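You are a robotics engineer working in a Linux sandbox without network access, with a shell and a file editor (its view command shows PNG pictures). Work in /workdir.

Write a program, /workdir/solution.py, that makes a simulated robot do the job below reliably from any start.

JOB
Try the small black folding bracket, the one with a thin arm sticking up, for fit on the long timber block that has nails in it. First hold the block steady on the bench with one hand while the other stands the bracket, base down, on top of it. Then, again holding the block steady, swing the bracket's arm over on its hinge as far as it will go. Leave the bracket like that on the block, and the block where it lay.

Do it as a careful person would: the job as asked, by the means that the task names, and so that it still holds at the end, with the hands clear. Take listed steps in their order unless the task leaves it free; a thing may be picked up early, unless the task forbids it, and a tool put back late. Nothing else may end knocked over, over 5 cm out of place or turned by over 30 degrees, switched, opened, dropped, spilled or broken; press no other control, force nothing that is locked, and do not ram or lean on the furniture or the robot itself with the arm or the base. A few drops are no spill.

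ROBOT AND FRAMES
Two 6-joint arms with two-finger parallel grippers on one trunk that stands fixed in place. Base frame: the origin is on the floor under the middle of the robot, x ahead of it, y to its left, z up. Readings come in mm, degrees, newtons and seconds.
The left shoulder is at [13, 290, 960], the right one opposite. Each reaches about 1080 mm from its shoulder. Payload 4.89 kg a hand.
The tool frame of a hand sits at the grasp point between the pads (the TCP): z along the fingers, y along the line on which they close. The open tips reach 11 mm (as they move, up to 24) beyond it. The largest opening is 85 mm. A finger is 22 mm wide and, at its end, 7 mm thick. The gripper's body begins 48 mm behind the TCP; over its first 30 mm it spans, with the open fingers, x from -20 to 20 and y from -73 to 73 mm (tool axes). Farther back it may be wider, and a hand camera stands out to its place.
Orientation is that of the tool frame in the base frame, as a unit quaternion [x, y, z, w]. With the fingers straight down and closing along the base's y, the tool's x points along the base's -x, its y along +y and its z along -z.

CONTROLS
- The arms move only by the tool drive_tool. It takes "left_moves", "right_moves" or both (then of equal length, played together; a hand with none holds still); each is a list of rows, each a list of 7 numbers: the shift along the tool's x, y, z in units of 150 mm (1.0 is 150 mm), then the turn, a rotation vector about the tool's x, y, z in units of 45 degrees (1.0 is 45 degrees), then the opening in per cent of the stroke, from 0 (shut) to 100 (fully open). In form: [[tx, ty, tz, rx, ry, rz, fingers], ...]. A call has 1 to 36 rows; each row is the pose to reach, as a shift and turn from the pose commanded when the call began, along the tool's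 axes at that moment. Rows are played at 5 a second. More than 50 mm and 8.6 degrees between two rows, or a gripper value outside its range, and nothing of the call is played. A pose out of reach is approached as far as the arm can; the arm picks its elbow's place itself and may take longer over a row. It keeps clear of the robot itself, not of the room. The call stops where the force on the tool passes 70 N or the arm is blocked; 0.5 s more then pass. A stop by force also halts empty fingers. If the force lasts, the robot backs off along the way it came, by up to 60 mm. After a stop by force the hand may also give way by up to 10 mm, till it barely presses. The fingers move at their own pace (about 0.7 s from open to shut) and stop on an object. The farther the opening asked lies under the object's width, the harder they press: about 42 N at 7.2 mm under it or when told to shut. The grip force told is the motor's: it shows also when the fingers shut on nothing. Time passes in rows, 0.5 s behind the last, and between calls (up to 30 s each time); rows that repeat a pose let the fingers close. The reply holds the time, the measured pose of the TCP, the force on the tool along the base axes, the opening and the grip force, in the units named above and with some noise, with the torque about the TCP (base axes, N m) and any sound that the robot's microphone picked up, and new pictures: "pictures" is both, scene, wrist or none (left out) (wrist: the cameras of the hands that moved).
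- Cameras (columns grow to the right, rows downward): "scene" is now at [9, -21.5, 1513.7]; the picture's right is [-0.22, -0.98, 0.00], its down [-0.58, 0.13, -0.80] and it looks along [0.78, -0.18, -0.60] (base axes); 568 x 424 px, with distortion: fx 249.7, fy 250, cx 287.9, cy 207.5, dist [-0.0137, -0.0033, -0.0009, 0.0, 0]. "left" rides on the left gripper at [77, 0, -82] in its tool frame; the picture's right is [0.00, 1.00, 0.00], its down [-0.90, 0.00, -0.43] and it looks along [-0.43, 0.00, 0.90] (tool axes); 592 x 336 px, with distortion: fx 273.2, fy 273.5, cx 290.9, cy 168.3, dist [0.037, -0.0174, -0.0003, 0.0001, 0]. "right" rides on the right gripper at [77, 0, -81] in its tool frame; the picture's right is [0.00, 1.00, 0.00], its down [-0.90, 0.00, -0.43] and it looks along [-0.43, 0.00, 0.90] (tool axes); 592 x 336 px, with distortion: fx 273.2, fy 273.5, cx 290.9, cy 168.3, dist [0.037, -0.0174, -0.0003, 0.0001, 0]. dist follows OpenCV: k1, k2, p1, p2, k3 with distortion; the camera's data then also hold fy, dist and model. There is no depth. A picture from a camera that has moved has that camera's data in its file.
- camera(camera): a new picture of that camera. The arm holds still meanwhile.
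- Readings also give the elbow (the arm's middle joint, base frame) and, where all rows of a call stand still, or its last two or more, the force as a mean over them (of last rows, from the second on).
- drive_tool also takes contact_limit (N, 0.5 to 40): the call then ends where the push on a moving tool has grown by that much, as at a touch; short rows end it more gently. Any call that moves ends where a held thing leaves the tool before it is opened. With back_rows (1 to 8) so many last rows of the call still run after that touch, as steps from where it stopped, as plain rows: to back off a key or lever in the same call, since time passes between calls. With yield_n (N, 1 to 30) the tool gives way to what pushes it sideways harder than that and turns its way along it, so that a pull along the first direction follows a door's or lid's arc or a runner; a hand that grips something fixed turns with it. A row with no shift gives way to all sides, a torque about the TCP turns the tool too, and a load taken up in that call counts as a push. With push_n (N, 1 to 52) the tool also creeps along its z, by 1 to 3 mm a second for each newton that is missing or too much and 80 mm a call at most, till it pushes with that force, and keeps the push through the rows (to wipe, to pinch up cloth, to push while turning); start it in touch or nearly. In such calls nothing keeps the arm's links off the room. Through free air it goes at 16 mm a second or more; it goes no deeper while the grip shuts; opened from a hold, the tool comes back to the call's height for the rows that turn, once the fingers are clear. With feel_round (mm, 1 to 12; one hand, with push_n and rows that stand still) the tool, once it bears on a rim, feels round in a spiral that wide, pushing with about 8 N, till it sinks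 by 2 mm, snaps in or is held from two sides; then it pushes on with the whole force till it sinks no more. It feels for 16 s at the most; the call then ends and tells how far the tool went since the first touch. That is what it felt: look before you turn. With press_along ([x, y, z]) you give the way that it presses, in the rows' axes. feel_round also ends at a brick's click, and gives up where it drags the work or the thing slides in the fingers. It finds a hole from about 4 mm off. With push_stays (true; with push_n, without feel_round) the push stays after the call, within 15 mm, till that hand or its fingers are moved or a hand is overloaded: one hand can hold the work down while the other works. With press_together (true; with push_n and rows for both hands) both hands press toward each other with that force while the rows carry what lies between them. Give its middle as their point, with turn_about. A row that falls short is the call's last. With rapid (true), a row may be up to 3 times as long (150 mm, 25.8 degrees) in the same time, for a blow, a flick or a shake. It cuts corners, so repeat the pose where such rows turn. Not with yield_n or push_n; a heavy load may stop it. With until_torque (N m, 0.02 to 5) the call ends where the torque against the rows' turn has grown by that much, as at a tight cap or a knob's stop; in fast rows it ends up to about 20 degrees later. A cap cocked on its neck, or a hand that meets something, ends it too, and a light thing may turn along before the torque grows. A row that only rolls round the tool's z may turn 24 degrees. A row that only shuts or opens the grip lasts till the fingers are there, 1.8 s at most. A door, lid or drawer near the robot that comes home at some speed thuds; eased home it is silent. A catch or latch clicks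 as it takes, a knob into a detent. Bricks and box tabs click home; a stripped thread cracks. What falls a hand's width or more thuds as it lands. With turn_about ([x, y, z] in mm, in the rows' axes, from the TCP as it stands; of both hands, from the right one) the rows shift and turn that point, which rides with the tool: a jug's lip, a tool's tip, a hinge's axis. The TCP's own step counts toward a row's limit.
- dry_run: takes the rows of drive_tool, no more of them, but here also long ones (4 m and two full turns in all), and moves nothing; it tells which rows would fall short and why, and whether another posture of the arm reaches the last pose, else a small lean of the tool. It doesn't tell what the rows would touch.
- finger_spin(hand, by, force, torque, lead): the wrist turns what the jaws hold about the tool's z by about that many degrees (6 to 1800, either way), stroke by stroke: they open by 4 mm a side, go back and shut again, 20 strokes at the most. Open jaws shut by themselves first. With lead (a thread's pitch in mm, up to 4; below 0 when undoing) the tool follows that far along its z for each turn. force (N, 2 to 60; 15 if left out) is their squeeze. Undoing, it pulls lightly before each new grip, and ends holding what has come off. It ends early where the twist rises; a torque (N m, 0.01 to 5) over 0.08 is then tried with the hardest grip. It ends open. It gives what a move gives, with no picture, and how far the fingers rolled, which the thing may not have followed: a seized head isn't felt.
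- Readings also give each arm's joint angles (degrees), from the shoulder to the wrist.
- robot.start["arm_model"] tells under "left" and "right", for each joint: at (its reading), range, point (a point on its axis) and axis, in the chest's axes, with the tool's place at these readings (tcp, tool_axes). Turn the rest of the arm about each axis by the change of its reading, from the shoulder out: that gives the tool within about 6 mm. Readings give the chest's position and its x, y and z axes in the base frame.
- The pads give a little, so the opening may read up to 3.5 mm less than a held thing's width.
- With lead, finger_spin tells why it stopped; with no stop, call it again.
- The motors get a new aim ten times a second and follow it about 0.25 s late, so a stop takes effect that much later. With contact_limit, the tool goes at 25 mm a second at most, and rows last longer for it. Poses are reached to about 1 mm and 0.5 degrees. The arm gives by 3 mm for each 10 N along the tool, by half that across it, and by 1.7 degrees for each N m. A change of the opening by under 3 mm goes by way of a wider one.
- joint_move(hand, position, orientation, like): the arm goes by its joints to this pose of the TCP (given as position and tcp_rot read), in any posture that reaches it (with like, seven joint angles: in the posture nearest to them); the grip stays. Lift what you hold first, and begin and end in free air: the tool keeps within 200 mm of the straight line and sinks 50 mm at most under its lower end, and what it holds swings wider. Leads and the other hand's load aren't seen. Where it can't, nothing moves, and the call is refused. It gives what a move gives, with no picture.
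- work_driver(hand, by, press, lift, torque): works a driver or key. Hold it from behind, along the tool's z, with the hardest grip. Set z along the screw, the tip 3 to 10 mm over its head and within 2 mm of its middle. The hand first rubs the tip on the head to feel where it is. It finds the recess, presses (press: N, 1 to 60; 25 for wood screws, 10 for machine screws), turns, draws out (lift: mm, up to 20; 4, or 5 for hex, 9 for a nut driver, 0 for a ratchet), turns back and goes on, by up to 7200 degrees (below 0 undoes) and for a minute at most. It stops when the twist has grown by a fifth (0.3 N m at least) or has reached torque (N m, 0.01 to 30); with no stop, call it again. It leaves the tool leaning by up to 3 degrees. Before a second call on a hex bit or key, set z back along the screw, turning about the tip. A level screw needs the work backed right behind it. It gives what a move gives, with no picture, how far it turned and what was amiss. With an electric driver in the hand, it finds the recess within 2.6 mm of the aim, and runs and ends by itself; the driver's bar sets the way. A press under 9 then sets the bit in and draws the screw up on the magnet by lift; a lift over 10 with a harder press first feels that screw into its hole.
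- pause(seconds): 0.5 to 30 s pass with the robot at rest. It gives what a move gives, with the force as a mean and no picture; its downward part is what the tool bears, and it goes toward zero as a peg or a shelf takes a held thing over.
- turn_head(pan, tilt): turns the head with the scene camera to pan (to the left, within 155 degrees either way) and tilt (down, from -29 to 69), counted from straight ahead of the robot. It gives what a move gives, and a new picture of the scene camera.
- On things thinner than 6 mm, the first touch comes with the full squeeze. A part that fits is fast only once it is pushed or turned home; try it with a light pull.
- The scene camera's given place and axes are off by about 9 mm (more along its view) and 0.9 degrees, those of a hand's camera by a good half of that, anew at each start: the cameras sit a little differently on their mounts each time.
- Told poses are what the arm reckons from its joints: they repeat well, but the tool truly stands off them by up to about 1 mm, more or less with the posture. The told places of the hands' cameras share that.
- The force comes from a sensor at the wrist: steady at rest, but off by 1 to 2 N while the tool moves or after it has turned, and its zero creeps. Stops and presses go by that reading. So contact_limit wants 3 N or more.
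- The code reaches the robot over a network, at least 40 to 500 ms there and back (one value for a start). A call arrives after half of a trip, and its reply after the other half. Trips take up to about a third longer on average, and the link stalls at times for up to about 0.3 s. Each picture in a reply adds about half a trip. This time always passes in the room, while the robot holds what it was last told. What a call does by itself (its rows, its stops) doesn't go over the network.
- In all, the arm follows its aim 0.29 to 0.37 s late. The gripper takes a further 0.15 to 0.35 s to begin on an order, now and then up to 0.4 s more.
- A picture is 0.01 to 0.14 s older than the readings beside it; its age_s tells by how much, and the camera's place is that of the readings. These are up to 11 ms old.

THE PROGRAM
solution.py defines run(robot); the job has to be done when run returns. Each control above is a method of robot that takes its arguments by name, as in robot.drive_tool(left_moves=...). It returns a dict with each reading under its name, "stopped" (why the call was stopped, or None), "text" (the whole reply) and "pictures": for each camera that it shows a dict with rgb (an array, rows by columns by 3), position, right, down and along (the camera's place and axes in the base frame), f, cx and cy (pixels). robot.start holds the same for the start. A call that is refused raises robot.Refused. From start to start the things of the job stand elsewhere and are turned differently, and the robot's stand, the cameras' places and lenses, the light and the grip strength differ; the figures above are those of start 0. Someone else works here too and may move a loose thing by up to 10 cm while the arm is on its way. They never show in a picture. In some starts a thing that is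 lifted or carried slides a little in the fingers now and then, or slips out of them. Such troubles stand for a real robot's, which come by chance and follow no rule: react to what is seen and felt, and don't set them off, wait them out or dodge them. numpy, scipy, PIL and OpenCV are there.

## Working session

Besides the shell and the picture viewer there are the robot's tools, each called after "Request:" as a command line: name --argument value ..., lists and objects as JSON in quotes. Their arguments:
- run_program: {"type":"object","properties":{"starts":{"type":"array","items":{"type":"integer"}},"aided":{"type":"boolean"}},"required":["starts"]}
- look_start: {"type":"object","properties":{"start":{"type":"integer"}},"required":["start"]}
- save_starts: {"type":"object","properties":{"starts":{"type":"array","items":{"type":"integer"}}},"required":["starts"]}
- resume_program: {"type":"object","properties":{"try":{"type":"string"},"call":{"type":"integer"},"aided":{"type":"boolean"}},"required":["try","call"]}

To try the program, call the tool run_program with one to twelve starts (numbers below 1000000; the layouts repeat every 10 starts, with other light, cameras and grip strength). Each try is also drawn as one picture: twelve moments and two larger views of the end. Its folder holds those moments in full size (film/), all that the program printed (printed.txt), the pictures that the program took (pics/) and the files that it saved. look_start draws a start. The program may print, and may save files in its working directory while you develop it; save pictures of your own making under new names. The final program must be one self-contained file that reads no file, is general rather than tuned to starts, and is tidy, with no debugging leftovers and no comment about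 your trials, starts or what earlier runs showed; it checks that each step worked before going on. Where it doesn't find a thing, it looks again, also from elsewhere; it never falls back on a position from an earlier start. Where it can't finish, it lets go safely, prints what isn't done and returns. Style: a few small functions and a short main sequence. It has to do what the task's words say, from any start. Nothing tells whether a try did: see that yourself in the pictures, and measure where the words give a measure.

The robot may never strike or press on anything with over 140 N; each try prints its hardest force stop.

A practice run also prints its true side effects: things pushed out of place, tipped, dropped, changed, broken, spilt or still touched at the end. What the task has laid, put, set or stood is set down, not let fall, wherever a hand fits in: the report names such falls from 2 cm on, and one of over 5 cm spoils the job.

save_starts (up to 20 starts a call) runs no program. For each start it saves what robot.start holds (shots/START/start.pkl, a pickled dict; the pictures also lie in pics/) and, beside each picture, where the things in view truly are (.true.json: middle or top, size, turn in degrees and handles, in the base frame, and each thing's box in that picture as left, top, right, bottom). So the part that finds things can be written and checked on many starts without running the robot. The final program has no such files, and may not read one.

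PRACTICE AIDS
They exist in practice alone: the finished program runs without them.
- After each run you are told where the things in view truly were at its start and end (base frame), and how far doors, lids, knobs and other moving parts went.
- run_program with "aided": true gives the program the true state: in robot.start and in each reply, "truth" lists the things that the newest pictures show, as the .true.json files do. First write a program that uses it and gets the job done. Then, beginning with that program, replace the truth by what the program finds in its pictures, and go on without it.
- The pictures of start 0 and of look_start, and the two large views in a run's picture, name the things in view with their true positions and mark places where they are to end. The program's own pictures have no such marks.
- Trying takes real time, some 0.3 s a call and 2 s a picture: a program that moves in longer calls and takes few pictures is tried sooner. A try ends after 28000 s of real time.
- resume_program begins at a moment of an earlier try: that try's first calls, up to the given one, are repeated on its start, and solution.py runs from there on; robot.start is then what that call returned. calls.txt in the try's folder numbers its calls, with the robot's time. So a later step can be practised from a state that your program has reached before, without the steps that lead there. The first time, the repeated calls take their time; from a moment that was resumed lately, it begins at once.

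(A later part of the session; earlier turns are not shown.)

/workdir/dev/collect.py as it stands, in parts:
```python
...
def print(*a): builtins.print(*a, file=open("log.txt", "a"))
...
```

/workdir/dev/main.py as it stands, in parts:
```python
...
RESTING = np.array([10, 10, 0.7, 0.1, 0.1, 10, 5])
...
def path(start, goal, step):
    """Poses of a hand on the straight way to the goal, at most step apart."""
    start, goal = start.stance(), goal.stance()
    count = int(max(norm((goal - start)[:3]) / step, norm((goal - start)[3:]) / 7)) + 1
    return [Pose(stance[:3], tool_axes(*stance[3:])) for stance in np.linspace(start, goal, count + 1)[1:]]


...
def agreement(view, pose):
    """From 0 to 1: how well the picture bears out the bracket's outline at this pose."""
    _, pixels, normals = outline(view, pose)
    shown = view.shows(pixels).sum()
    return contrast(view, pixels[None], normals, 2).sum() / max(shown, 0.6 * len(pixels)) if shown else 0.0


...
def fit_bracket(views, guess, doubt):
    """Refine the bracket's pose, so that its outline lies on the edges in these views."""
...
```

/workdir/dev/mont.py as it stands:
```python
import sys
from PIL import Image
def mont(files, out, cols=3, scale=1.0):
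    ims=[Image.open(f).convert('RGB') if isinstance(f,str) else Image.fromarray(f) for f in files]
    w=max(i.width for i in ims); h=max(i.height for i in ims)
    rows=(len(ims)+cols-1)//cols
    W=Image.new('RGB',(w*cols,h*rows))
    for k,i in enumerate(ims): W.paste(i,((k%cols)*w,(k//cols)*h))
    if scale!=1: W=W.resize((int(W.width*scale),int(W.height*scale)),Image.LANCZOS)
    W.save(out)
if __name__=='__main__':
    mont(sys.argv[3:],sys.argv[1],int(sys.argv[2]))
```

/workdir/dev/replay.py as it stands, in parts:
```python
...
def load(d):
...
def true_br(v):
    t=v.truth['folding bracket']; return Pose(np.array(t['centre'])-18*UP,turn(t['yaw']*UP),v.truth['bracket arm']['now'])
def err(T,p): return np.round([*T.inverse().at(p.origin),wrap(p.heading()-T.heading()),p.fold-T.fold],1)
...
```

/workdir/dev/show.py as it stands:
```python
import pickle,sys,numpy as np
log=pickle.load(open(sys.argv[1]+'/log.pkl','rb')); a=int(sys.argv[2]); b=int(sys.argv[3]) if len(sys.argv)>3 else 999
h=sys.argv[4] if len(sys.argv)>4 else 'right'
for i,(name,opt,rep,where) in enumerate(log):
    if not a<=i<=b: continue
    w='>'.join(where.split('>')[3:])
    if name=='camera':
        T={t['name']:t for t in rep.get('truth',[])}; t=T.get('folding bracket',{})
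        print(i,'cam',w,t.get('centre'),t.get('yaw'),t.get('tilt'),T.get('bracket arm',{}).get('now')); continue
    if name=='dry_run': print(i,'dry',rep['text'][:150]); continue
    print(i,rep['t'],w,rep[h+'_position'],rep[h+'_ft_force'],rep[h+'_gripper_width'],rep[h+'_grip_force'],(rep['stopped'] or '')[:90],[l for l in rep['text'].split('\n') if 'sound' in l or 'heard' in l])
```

Request:
run_program --starts '[200,201,202,203,204,205,206,207,208,209]' --aided true

```text
start 200: the program ran to its end; ended at 121 s after 78 calls; force stops 0; side effects: none; picture: runs/021_start200/film.png
truly, at the start (base frame, mm): timber block middle [642.0, 71.0, 975.0], turned -73.0 degrees; folding bracket middle [637.0, -175.0, 958.0], turned 112.0 degrees; bracket arm middle [645.0, -195.0, 995.0], turned to 0.0 degrees (shut 0.0, open 55.0); started nail middle [613.0, 167.0, 1017.0], slid to 0.0 (shut 0.0, open 28.0); beech dowel middle [639.0, 81.0, 1010.0], slid to 0.0 (shut 0.0, open 25.0)
truly, at the end (base frame, mm): timber block middle [642.0, 71.0, 975.0], turned -73.0 degrees; folding bracket middle [657.0, 39.0, 1028.0], turned -118.0 degrees; bracket arm middle [657.0, 39.0, 1035.0], turned to 55.0 degrees (shut 0.0, open 55.0); started nail middle [613.0, 167.0, 1017.0], slid to 0.0 (shut 0.0, open 28.0); beech dowel middle [639.0, 81.0, 1010.0], slid to 0.0 (shut 0.0, open 25.0); rusty nail middle [668.0, -15.0, 998.0], slid to -0.0 (shut 0.0, open 30.0); orange flat screwdriver middle [880.0, 48.0, 953.0], turned -86.0 degrees; broad plastic scraper middle [876.0, 248.0, 942.0], turned -87.0 degrees; shaft handwheel middle [1000.0, 97.0, 1019.0], turned to -0.0 degrees (shut 0.0, open 360.0)
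truly, parts that move: bracket arm turns from 0 (shut) to 55 (open) degrees: 0 at the start, 0 to 55 on the way, 55 at the end; started nail slides from 0 (shut) to 28 (open) mm: 0 at the start, 0 to 0 on the way, 0 at the end; beech dowel slides from 0 (shut) to 25 (open) mm: 0 at the start, 0 to 0 on the way, 0 at the end; rusty nail slides from 0 (shut) to 30 (open) mm: 0 at the start, 0 to 0 on the way, -0 at the end; shaft handwheel turns from 0 (shut) to 360 (open) degrees: -0 at the start, -0 to -0 on the way, -0 at the end; gearbox cover slides from -1 (shut) to 1 (open) mm: 0 at the start, 0 to 0 on the way, 0 at the end; filler pipe turns from 0 (shut) to 180 (open) degrees: 0 at the start, 0 to 0 on the way, 0 at the end; hex cover bolt turns from 0 (shut) to 180 (open) degrees: 0 at the start, 0 to 0 on the way, 0 at the end
The bracket slipped out of the fingers.
The bracket slipped out of the fingers.

start 201: the program ran to its end; ended at 78 s after 50 calls; force stops 0; side effects: none; picture: runs/021_start201/film.png
truly, at the start (base frame, mm): timber block middle [719.0, 83.0, 975.0], turned -95.0 degrees; folding bracket middle [806.0, -144.0, 958.0], turned -116.0 degrees; bracket arm middle [815.0, -124.0, 995.0], turned to 0.0 degrees (shut 0.0, open 55.0); started nail middle [727.0, 183.0, 1017.0], slid to 0.0 (shut 0.0, open 28.0); beech dowel middle [720.0, 93.0, 1010.0], slid to 0.0 (shut 0.0, open 25.0); rusty nail middle [712.0, -7.0, 998.0], slid to 0.0 (shut 0.0, open 30.0)
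truly, at the end (base frame, mm): timber block middle [719.0, 83.0, 975.0], turned -95.0 degrees; folding bracket middle [721.0, 47.0, 1028.0], turned -140.0 degrees; bracket arm middle [722.0, 48.0, 1035.0], turned to 55.0 degrees (shut 0.0, open 55.0); started nail middle [727.0, 183.0, 1017.0], slid to -0.0 (shut 0.0, open 28.0); beech dowel middle [720.0, 93.0, 1010.0], slid to 0.0 (shut 0.0, open 25.0); broad plastic scraper middle [926.0, 247.0, 942.0], turned -87.0 degrees; orange flat screwdriver middle [930.0, 48.0, 953.0], turned -86.0 degrees; shaft handwheel middle [1050.0, 97.0, 1019.0], turned to -0.0 degrees (shut 0.0, open 360.0)
truly, parts that move: bracket arm turns from 0 (shut) to 55 (open) degrees: 0 at the start, 0 to 55 on the way, 55 at the end; started nail slides from 0 (shut) to 28 (open) mm: 0 at the start, 0 to 0 on the way, -0 at the end; beech dowel slides from 0 (shut) to 25 (open) mm: 0 at the start, 0 to 0 on the way, 0 at the end; rusty nail slides from 0 (shut) to 30 (open) mm: 0 at the start, 0 to 0 on the way, 0 at the end; shaft handwheel turns from 0 (shut) to 360 (open) degrees: -0 at the start, -0 to -0 on the way, -0 at the end; gearbox cover slides from -1 (shut) to 1 (open) mm: 0 at the start, 0 to 0 on the way, 0 at the end; hex cover bolt turns from 0 (shut) to 180 (open) degrees: 0 at the start, 0 to 0 on the way, 0 at the end; socket cap screw turns from 0 (shut) to 360 (open) degrees: 0 at the start, 0 to 0 on the way, 0 at the end

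start 202: the program ran to its end; ended at 109 s after 50 calls; force stops 0; side effects: none; picture: runs/021_start202/film.png
truly, at the start (base frame, mm): timber block middle [636.0, 166.0, 975.0], turned 101.0 degrees; folding bracket middle [703.0, -189.0, 958.0], turned -56.0 degrees; bracket arm middle [690.0, -171.0, 995.0], turned to 0.0 degrees (shut 0.0, open 55.0); beech dowel middle [638.0, 156.0, 1010.0], slid to 0.0 (shut 0.0, open 25.0); started nail middle [654.0, 68.0, 1017.0], slid to 0.0 (shut 0.0, open 28.0)
truly, at the end (base frame, mm): timber block middle [636.0, 166.0, 975.0], turned 101.0 degrees; folding bracket middle [641.0, 104.0, 1028.0], turned 56.0 degrees; bracket arm middle [641.0, 103.0, 1035.0], turned to 55.0 degrees (shut 0.0, open 55.0); rusty nail middle [620.0, 255.0, 998.0], slid to 0.0 (shut 0.0, open 30.0); beech dowel middle [638.0, 156.0, 1010.0], slid to 0.0 (shut 0.0, open 25.0); started nail middle [655.0, 68.0, 1017.0], slid to 0.0 (shut 0.0, open 28.0); broad plastic scraper middle [826.0, 248.0, 942.0], turned -87.0 degrees; orange flat screwdriver middle [830.0, 48.0, 953.0], turned -86.0 degrees; shaft handwheel middle [950.0, 97.0, 1019.0], turned to -0.0 degrees (shut 0.0, open 360.0)
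truly, parts that move: bracket arm turns from 0 (shut) to 55 (open) degrees: 0 at the start, 0 to 55 on the way, 55 at the end; beech dowel slides from 0 (shut) to 25 (open) mm: 0 at the start, 0 to 0 on the way, 0 at the end; started nail slides from 0 (shut) to 28 (open) mm: 0 at the start, 0 to 0 on the way, 0 at the end; rusty nail slides from 0 (shut) to 30 (open) mm: 0 at the start, 0 to 0 on the way, 0 at the end; socket cap screw turns from 0 (shut) to 360 (open) degrees: 0 at the start, 0 to 0 on the way, 0 at the end; shaft handwheel turns from 0 (shut) to 360 (open) degrees: -0 at the start, -0 to -0 on the way, -0 at the end; gearbox cover slides from -1 (shut) to 1 (open) mm: 0 at the start, 0 to 0 on the way, 0 at the end; hex cover bolt turns from 0 (shut) to 180 (open) degrees: 0 at the start, 0 to 0 on the way, 0 at the end

start 203: the program ran to its end; ended at 123 s after 50 calls; force stops 0; side effects: none; picture: runs/021_start203/film.png
truly, at the start (base frame, mm): timber block middle [745.0, 36.0, 975.0], turned 91.0 degrees; folding bracket middle [653.0, -283.0, 958.0], turned 32.0 degrees; bracket arm middle [634.0, -295.0, 995.0], turned to 0.0 degrees (shut 0.0, open 55.0)
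truly, at the end (base frame, mm): timber block middle [745.0, 36.0, 975.0], turned 91.0 degrees; folding bracket middle [740.0, -26.0, 1028.0], turned 46.0 degrees; bracket arm middle [739.0, -26.0, 1035.0], turned to 55.0 degrees (shut 0.0, open 55.0); rusty nail middle [744.0, 126.0, 998.0], slid to -0.0 (shut 0.0, open 30.0); beech dowel middle [745.0, 26.0, 1010.0], slid to 0.0 (shut 0.0, open 25.0); started nail middle [746.0, -64.0, 1017.0], slid to 0.0 (shut 0.0, open 28.0); broad plastic scraper middle [876.0, 197.0, 942.0], turned -87.0 degrees; orange flat screwdriver middle [880.0, -2.0, 953.0], turned -86.0 degrees; shaft handwheel middle [1000.0, 47.0, 1019.0], turned to -0.0 degrees (shut 0.0, open 360.0); hex cover bolt middle [946.0, -182.0, 1037.0], turned to 0.0 degrees (shut 0.0, open 180.0)
truly, parts that move: bracket arm turns from 0 (shut) to 55 (open) degrees: 0 at the start, 0 to 55 on the way, 55 at the end; started nail slides from 0 (shut) to 28 (open) mm: 0 at the start, 0 to 0 on the way, 0 at the end; beech dowel slides from 0 (shut) to 25 (open) mm: 0 at the start, 0 to 0 on the way, 0 at the end; rusty nail slides from 0 (shut) to 30 (open) mm: 0 at the start, 0 to 0 on the way, -0 at the end; shaft handwheel turns from 0 (shut) to 360 (open) degrees: -0 at the start, -0 to -0 on the way, -0 at the end; hex cover bolt turns from 0 (shut) to 180 (open) degrees: 0 at the start, 0 to 0 on the way, 0 at the end; gearbox cover slides from -1 (shut) to 1 (open) mm: 0 at the start, 0 to 0 on the way, 0 at the end; filler pipe turns from 0 (shut) to 180 (open) degrees: 0 at the start, 0 to 0 on the way, 0 at the end

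start 204: the program ran to its end; ended at 118 s after 50 calls; force stops 0; side effects: none; picture: runs/021_start204/film.png
truly, at the start (base frame, mm): timber block middle [712.0, 244.0, 975.0], turned -81.0 degrees; folding bracket middle [781.0, -189.0, 958.0], turned 37.0 degrees; bracket arm middle [763.0, -202.0, 995.0], turned to 0.0 degrees (shut 0.0, open 55.0); beech dowel middle [710.0, 254.0, 1010.0], slid to 0.0 (shut 0.0, open 25.0)
truly, at the end (base frame, mm): timber block middle [712.0, 244.0, 975.0], turned -81.0 degrees; folding bracket middle [714.0, 198.0, 1028.0], turned 55.0 degrees; bracket arm middle [713.0, 198.0, 1035.0], turned to 55.0 degrees (shut 0.0, open 55.0); started nail middle [697.0, 343.0, 1017.0], slid to 0.0 (shut 0.0, open 28.0); beech dowel middle [711.0, 254.0, 1010.0], slid to 0.0 (shut 0.0, open 25.0); rusty nail middle [726.0, 155.0, 998.0], slid to 0.0 (shut 0.0, open 30.0); broad plastic scraper middle [876.0, 248.0, 942.0], turned -87.0 degrees; orange flat screwdriver middle [880.0, 48.0, 953.0], turned -86.0 degrees; microfibre cloth middle [1003.0, 497.0, 943.0], its own corners [[837.0, 666.0, 944.0], [835.0, 343.0, 943.0], [1158.0, 334.0, 944.0], [1160.0, 658.0, 943.0]], 100% lying open; shaft handwheel middle [1000.0, 97.0, 1019.0], turned to -0.0 degrees (shut 0.0, open 360.0)
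truly, parts that move: bracket arm turns from 0 (shut) to 55 (open) degrees: 0 at the start, 0 to 55 on the way, 55 at the end; beech dowel slides from 0 (shut) to 25 (open) mm: 0 at the start, 0 to 0 on the way, 0 at the end; started nail slides from 0 (shut) to 28 (open) mm: 0 at the start, 0 to 0 on the way, 0 at the end; rusty nail slides from 0 (shut) to 30 (open) mm: 0 at the start, 0 to 0 on the way, 0 at the end; shaft handwheel turns from 0 (shut) to 360 (open) degrees: -0 at the start, -0 to -0 on the way, -0 at the end; hex cover bolt turns from 0 (shut) to 180 (open) degrees: 0 at the start, 0 to 0 on the way, 0 at the end; socket cap screw turns from 0 (shut) to 360 (open) degrees: 0 at the start, 0 to 0 on the way, 0 at the end; gearbox cover slides from -1 (shut) to 1 (open) mm: 0 at the start, 0 to 0 on the way, 0 at the end

start 205: the program ran to its end; ended at 1329 s after 215 calls; force stops 0; side effects: none; picture: runs/021_start205/film.png
truly, at the start (base frame, mm): timber block middle [633.0, 191.0, 975.0], turned 91.0 degrees; folding bracket middle [557.0, -285.0, 958.0], turned 69.0 degrees; bracket arm middle [549.0, -306.0, 995.0], turned to 0.0 degrees (shut 0.0, open 55.0); started nail middle [634.0, 91.0, 1017.0], slid to 0.0 (shut 0.0, open 28.0); beech dowel middle [633.0, 181.0, 1010.0], slid to 0.0 (shut 0.0, open 25.0); black combination spanner middle [826.0, -184.0, 942.0], turned -84.0 degrees; hex nut middle [915.0, -370.0, 945.0], turned -44.0 degrees; filler pipe middle [965.0, -220.0, 1067.0], turned to 0.0 degrees (shut 0.0, open 180.0); gearbox cover middle [940.0, -190.0, 1028.0], slid to 0.0 (shut -1.0, open 1.0)
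truly, at the end (base frame, mm): timber block middle [633.0, 191.0, 975.0], turned 91.0 degrees; folding bracket middle [629.0, 130.0, 1028.0], turned 46.0 degrees; bracket arm middle [629.0, 130.0, 1035.0], turned to 55.0 degrees (shut 0.0, open 55.0); rusty nail middle [632.0, 281.0, 998.0], slid to 0.0 (shut 0.0, open 30.0); beech dowel middle [633.0, 181.0, 1010.0], slid to 0.0 (shut 0.0, open 25.0); started nail middle [634.0, 91.0, 1017.0], slid to 0.0 (shut 0.0, open 28.0); broad plastic scraper middle [826.0, 247.0, 942.0], turned -87.0 degrees; orange flat screwdriver middle [830.0, 48.0, 953.0], turned -86.0 degrees; shaft handwheel middle [950.0, 97.0, 1019.0], turned to -0.0 degrees (shut 0.0, open 360.0); microfibre cloth middle [953.0, 497.0, 943.0], its own corners [[788.0, 666.0, 944.0], [785.0, 343.0, 943.0], [1108.0, 334.0, 944.0], [1111.0, 658.0, 943.0]], 100% lying open; socket cap screw middle [898.0, -246.0, 1037.0], turned to 0.0 degrees (shut 0.0, open 360.0)
truly, parts that move: bracket arm turns from 0 (shut) to 55 (open) degrees: 0 at the start, 0 to 55 on the way, 55 at the end; started nail slides from 0 (shut) to 28 (open) mm: 0 at the start, 0 to 0 on the way, 0 at the end; beech dowel slides from 0 (shut) to 25 (open) mm: 0 at the start, 0 to 0 on the way, 0 at the end; filler pipe turns from 0 (shut) to 180 (open) degrees: 0 at the start, 0 to 0 on the way, 0 at the end; gearbox cover slides from -1 (shut) to 1 (open) mm: 0 at the start, 0 to 0 on the way, 0 at the end; rusty nail slides from 0 (shut) to 30 (open) mm: 0 at the start, 0 to 0 on the way, 0 at the end; socket cap screw turns from 0 (shut) to 360 (open) degrees: 0 at the start, 0 to 0 on the way, 0 at the end; shaft handwheel turns from 0 (shut) to 360 (open) degrees: -0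 at the start, -0 to -0 on the way, -0 at the end
The bracket lies on its side.
The bracket was not gripped; looking again.
The bracket was not gripped; looking again.
The bracket was not gripped; looking again.
The bracket lies on its side.
The bracket was not gripped; looking again.
The bracket lies on its side.
The bracket was not gripped; looking again.
The bracket lies on its side.
The bracket was not gripped; looking again.
The bracket lies on its side.
The bracket was not gripped; looking again.
The bracket lies on its side.
The bracket was not gripped; looking again.
The bracket was not gripped; looking again.
The bracket lies on its side.
The bracket was not gripped; looking again.
The bracket lies on its side.
The bracket was not gripped; looking again.

start 206: the program ran to its end; ended at 88 s after 51 calls; force stops 0; side effects: none; picture: runs/021_start206/film.png
truly, at the start (base frame, mm): timber block middle [666.0, 222.0, 975.0], turned -65.0 degrees; folding bracket middle [633.0, -78.0, 958.0], turned 131.0 degrees; bracket arm middle [648.0, -94.0, 995.0], turned to 0.0 degrees (shut 0.0, open 55.0); started nail middle [623.0, 312.0, 1017.0], slid to 0.0 (shut 0.0, open 28.0); beech dowel middle [662.0, 231.0, 1010.0], slid to 0.0 (shut 0.0, open 25.0); rusty nail middle [705.0, 141.0, 998.0], slid to 0.0 (shut 0.0, open 30.0); black combination spanner middle [826.0, -184.0, 942.0], turned -84.0 degrees
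truly, at the end (base frame, mm): timber block middle [666.0, 222.0, 975.0], turned -65.0 degrees; folding bracket middle [687.0, 192.0, 1028.0], turned -110.0 degrees; bracket arm middle [687.0, 193.0, 1035.0], turned to 55.0 degrees (shut 0.0, open 55.0); started nail middle [623.0, 312.0, 1017.0], slid to 0.0 (shut 0.0, open 28.0); beech dowel middle [662.0, 231.0, 1010.0], slid to -0.0 (shut 0.0, open 25.0); rusty nail middle [705.0, 141.0, 998.0], slid to 0.0 (shut 0.0, open 30.0); broad plastic scraper middle [826.0, 247.0, 942.0], turned -87.0 degrees; orange flat screwdriver middle [830.0, 48.0, 953.0], turned -86.0 degrees; socket cap screw middle [898.0, -246.0, 1037.0], turned to 0.0 degrees (shut 0.0, open 360.0)
truly, parts that move: bracket arm turns from 0 (shut) to 55 (open) degrees: 0 at the start, 0 to 55 on the way, 55 at the end; started nail slides from 0 (shut) to 28 (open) mm: 0 at the start, 0 to 0 on the way, 0 at the end; beech dowel slides from 0 (shut) to 25 (open) mm: 0 at the start, 0 to 0 on the way, -0 at the end; rusty nail slides from 0 (shut) to 30 (open) mm: 0 at the start, 0 to 0 on the way, 0 at the end; socket cap screw turns from 0 (shut) to 360 (open) degrees: 0 at the start, 0 to 0 on the way, 0 at the end; shaft handwheel turns from 0 (shut) to 360 (open) degrees: -0 at the start, -0 to -0 on the way, -0 at the end; gearbox cover slides from -1 (shut) to 1 (open) mm: 0 at the start, 0 to 0 on the way, 0 at the end; filler pipe turns from 0 (shut) to 180 (open) degrees: 0 at the start, 0 to 0 on the way, 0 at the end

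start 207: the program ran to its end; ended at 102 s after 63 calls; force stops 0; side effects: none; picture: runs/021_start207/film.png
truly, at the start (base frame, mm): timber block middle [694.0, 121.0, 975.0], turned -59.0 degrees; folding bracket middle [714.0, -401.0, 958.0], turned -123.0 degrees; bracket arm middle [726.0, -383.0, 995.0], turned to 0.0 degrees (shut 0.0, open 55.0); beech dowel middle [689.0, 130.0, 1010.0], slid to 0.0 (shut 0.0, open 25.0); rusty nail middle [740.0, 44.0, 998.0], slid to 0.0 (shut 0.0, open 30.0)
truly, at the end (base frame, mm): timber block middle [694.0, 121.0, 975.0], turned -59.0 degrees; folding bracket middle [716.0, 93.0, 1028.0], turned -104.0 degrees; bracket arm middle [716.0, 94.0, 1035.0], turned to 55.0 degrees (shut 0.0, open 55.0); started nail middle [643.0, 207.0, 1017.0], slid to -0.0 (shut 0.0, open 28.0); beech dowel middle [689.0, 129.0, 1010.0], slid to 0.0 (shut 0.0, open 25.0); broad plastic scraper middle [876.0, 198.0, 942.0], turned -87.0 degrees; orange flat screwdriver middle [880.0, -2.0, 953.0], turned -86.0 degrees; shaft handwheel middle [1000.0, 47.0, 1019.0], turned to -0.0 degrees (shut 0.0, open 360.0)
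truly, parts that move: bracket arm turns from 0 (shut) to 55 (open) degrees: 0 at the start, 0 to 55 on the way, 55 at the end; beech dowel slides from 0 (shut) to 25 (open) mm: 0 at the start, 0 to 0 on the way, 0 at the end; rusty nail slides from 0 (shut) to 30 (open) mm: 0 at the start, 0 to 0 on the way, 0 at the end; started nail slides from 0 (shut) to 28 (open) mm: 0 at the start, 0 to 0 on the way, -0 at the end; shaft handwheel turns from 0 (shut) to 360 (open) degrees: -0 at the start, -0 to -0 on the way, -0 at the end; gearbox cover slides from -1 (shut) to 1 (open) mm: 0 at the start, 0 to 0 on the way, 0 at the end; filler pipe turns from 0 (shut) to 180 (open) degrees: 0 at the start, 0 to 0 on the way, 0 at the end; socket cap screw turns from 0 (shut) to 360 (open) degrees: 0 at the start, 0 to 0 on the way, 0 at the end
The bracket slipped out of the fingers.

start 208: the program ran to its end; ended at 110 s after 50 calls; force stops 0; side effects: none; picture: runs/021_start208/film.png
truly, at the start (base frame, mm): timber block middle [701.0, 261.0, 975.0], turned 62.0 degrees; folding bracket middle [636.0, -355.0, 958.0], turned -87.0 degrees; bracket arm middle [635.0, -333.0, 995.0], turned to 0.0 degrees (shut 0.0, open 55.0); started nail middle [653.0, 173.0, 1017.0], slid to 0.0 (shut 0.0, open 28.0); beech dowel middle [696.0, 252.0, 1010.0], slid to 0.0 (shut 0.0, open 25.0)
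truly, at the end (base frame, mm): timber block middle [701.0, 261.0, 975.0], turned 61.0 degrees; folding bracket middle [667.0, 210.0, 1028.0], turned 16.0 degrees; bracket arm middle [666.0, 210.0, 1035.0], turned to 55.0 degrees (shut 0.0, open 55.0); rusty nail middle [744.0, 340.0, 998.0], slid to -0.0 (shut 0.0, open 30.0); beech dowel middle [696.0, 252.0, 1010.0], slid to 0.0 (shut 0.0, open 25.0); started nail middle [653.0, 173.0, 1017.0], slid to 0.0 (shut 0.0, open 28.0); broad plastic scraper middle [876.0, 198.0, 942.0], turned -87.0 degrees; microfibre cloth middle [1003.0, 447.0, 943.0], its own corners [[837.0, 616.0, 944.0], [835.0, 293.0, 943.0], [1158.0, 284.0, 944.0], [1160.0, 608.0, 943.0]], 100% lying open; orange flat screwdriver middle [880.0, -2.0, 953.0], turned -86.0 degrees; shaft handwheel middle [1000.0, 47.0, 1019.0], turned to -0.0 degrees (shut 0.0, open 360.0)
truly, parts that move: bracket arm turns from 0 (shut) to 55 (open) degrees: 0 at the start, 0 to 55 on the way, 55 at the end; started nail slides from 0 (shut) to 28 (open) mm: 0 at the start, 0 to 0 on the way, 0 at the end; beech dowel slides from 0 (shut) to 25 (open) mm: 0 at the start, 0 to 0 on the way, 0 at the end; rusty nail slides from 0 (shut) to 30 (open) mm: 0 at the start, 0 to 0 on the way, -0 at the end; shaft handwheel turns from 0 (shut) to 360 (open) degrees: -0 at the start, -0 to -0 on the way, -0 at the end; socket cap screw turns from 0 (shut) to 360 (open) degrees: 0 at the start, 0 to 0 on the way, 0 at the end; hex cover bolt turns from 0 (shut) to 180 (open) degrees: 0 at the start, 0 to 0 on the way, 0 at the end; gearbox cover slides from -1 (shut) to 1 (open) mm: 0 at the start, 0 to 0 on the way, 0 at the end

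start 209: the program ran to its end; ended at 90 s after 50 calls; force stops 0; side effects: none; picture: runs/021_start209/film.png
truly, at the start (base frame, mm): timber block middle [711.0, 98.0, 975.0], turned 105.0 degrees; folding bracket middle [741.0, -139.0, 958.0], turned 45.0 degrees; bracket arm middle [726.0, -155.0, 995.0], turned to 0.0 degrees (shut 0.0, open 55.0); rusty nail middle [688.0, 185.0, 998.0], slid to 0.0 (shut 0.0, open 30.0); beech dowel middle [714.0, 88.0, 1010.0], slid to 0.0 (shut 0.0, open 25.0); started nail middle [737.0, 1.0, 1017.0], slid to 0.0 (shut 0.0, open 28.0)
truly, at the end (base frame, mm): timber block middle [711.0, 98.0, 975.0], turned 105.0 degrees; folding bracket middle [721.0, 38.0, 1028.0], turned 60.0 degrees; bracket arm middle [721.0, 37.0, 1035.0], turned to 55.0 degrees (shut 0.0, open 55.0); rusty nail middle [688.0, 185.0, 998.0], slid to 0.0 (shut 0.0, open 30.0); beech dowel middle [714.0, 88.0, 1010.0], slid to 0.0 (shut 0.0, open 25.0); started nail middle [737.0, 1.0, 1017.0], slid to 0.0 (shut 0.0, open 28.0); broad plastic scraper middle [926.0, 197.0, 942.0], turned -87.0 degrees; orange flat screwdriver middle [930.0, -2.0, 953.0], turned -86.0 degrees
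truly, parts that move: bracket arm turns from 0 (shut) to 55 (open) degrees: 0 at the start, 0 to 55 on the way, 55 at the end; rusty nail slides from 0 (shut) to 30 (open) mm: 0 at the start, 0 to 0 on the way, 0 at the end; beech dowel slides from 0 (shut) to 25 (open) mm: 0 at the start, 0 to 0 on the way, 0 at the end; started nail slides from 0 (shut) to 28 (open) mm: 0 at the start, 0 to 0 on the way, 0 at the end; shaft handwheel turns from 0 (shut) to 360 (open) degrees: -0 at the start, -0 to -0 on the way, -0 at the end; gearbox cover slides from -1 (shut) to 1 (open) mm: 0 at the start, 0 to 0 on the way, 0 at the end; hex cover bolt turns from 0 (shut) to 180 (open) degrees: 0 at the start, 0 to 0 on the way, 0 at the end; socket cap screw turns from 0 (shut) to 360 (open) degrees: 0 at the start, 0 to 0 on the way, 0 at the end
```

```bash
cd /workdir && python dev/story.py '021_start205' '021_start200' '021_start207' | cut -c1-900; python dev/show.py runs/021_start205 19 40 | cut -c1-170 | grep -v cam; python - <<'E'
import sys; sys.path.insert(0,'/workdir/dev')
from replay import *
V,b=load('021_start205'); ims=[]
for i in [i for i in V if i>=20][:4]:
    v=V[i]; T=true_br(v) if 'folding bracket' in v.truth else None; p=fit_bracket([v],T,RESTING); print(i,v.where.split('>')[-3:],round(agreement(v,p),2),err(T,p))
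    im=v.rgb.astype(np.uint8).copy(); ims.append(im)
mont(ims,'/workdir/m0.png',2,1)
E
```

```text
021_start200 20 find [637,-175,958]y112 t0 f0.0 | 28 grip 8.1 | 29 carry/bring STOP 6 (right hand): the held thing left the tool; the comma | 33 find [639,-181,958]y112 t0 f1.7 | 41 grip 8.1 | 42 carry/bring STOP 6 (right hand): the held thing left the tool; the comma | 46 find [641,-184,958]y113 t0 f1.0 | 54 grip 8.1 | 68 find/close_view [657,39,1028]y-118 t0 f1.0 | 75 find/close_view [657,39,1028]y-118 t0 f55.0
021_start205 20 find [557,-285,958]y69 t0 f0.0 | 193 grip 7.9 | 205 find/close_view [629,130,1028]y46 t0 f0.5 | 212 find/close_view [629,130,1028]y46 t0 f55.0
021_start207 20 find [714,-401,958]y-123 t0 f0.0 | 28 grip 8.0 | 29 carry/bring STOP 6 (right hand): the held thing left the tool; the comma | 33 find [723,-393,958]y-124 t0 f5.2 | 41 grip 8.0 | 53 find/close_view [716,93,1028]y-104 t0 f0.6 | 60 find/close_view [716,93,1028]y-104 t0 f55.0
19 34.2 find_bracket>look_from>move>follow [561.7, -210.2, 1330.3] [-0.9, 0.4, -0.4] 85.1 0.0  []
21 60.6 find_bracket>close_view>look_at>look_from>move>follow [392.8, 76.0, 1116.0] [1.0, 0.7, -0.7] 85.1 0.1  []
23 dry every row is in reach
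24 81.5 right_bracket>fetch>move>follow [472.9, 199.2, 1121.0] [2.4, 2.6, -2.5] 85.1 0.0  []
25 82.8 right_bracket>fetch>pick>move>follow [473.6, 199.3, 1043.8] [3.0, 2.6, -2.2] 51.2 0.2  []
27 85.2 right_bracket>fetch>pick>let_go>grip>follow [473.7, 199.4, 1044.0] [2.9, 2.5, -1.7] 51.2 0.0  []
28 86.6 right_bracket>fetch>pick>let_go>shift>move>follow [473.9, 199.6, 1118.9] [3.1, 2.8, -2.5] 51.2 0.1  []
29 90.4 find_bracket>look_from>move>follow [557.7, -209.3, 1332.6] [-0.2, 0.1, 0.0] 85.1 0.0  []
31 112.4 find_bracket>look_from>move>follow [700.2, -99.3, 1279.5] [1.9, 1.9, -1.5] 85.1 0.0  []
33 134.7 find_bracket>look_from>move>follow [558.8, -400.7, 1279.7] [-0.6, 0.2, -0.3] 85.1 0.0  []
35 148.5 find_bracket>close_view>look_at>look_from>move>follow [411.5, -479.9, 1117.2] [-2.0, -1.3, 0.8] 85.1 0.1  []
37 162.2 find_bracket>look_from>move>follow [558.7, -80.2, 1280.0] [0.6, 0.8, -0.9] 85.1 0.0  []
39 186.8 find_bracket>look_from>move>follow [451.1, -249.2, 1280.1] [0.1, 0.5, 0.0] 85.1 0.1  []
20 ['find_bracket', 'look_from', 'view'] 0.61 [-6.5 -1.2 -0.   1.3  0.7]
22 ['look_at', 'look_from', 'view'] 0.0 [0. 0. 0. 0. 0.]
26 ['fetch', 'pick', 'view'] 0.0 [0. 0. 0. 0. 0.]
30 ['find_bracket', 'look_from', 'view'] 0.62 [-6.6 -0.8 -0.   1.3  0.8]
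```

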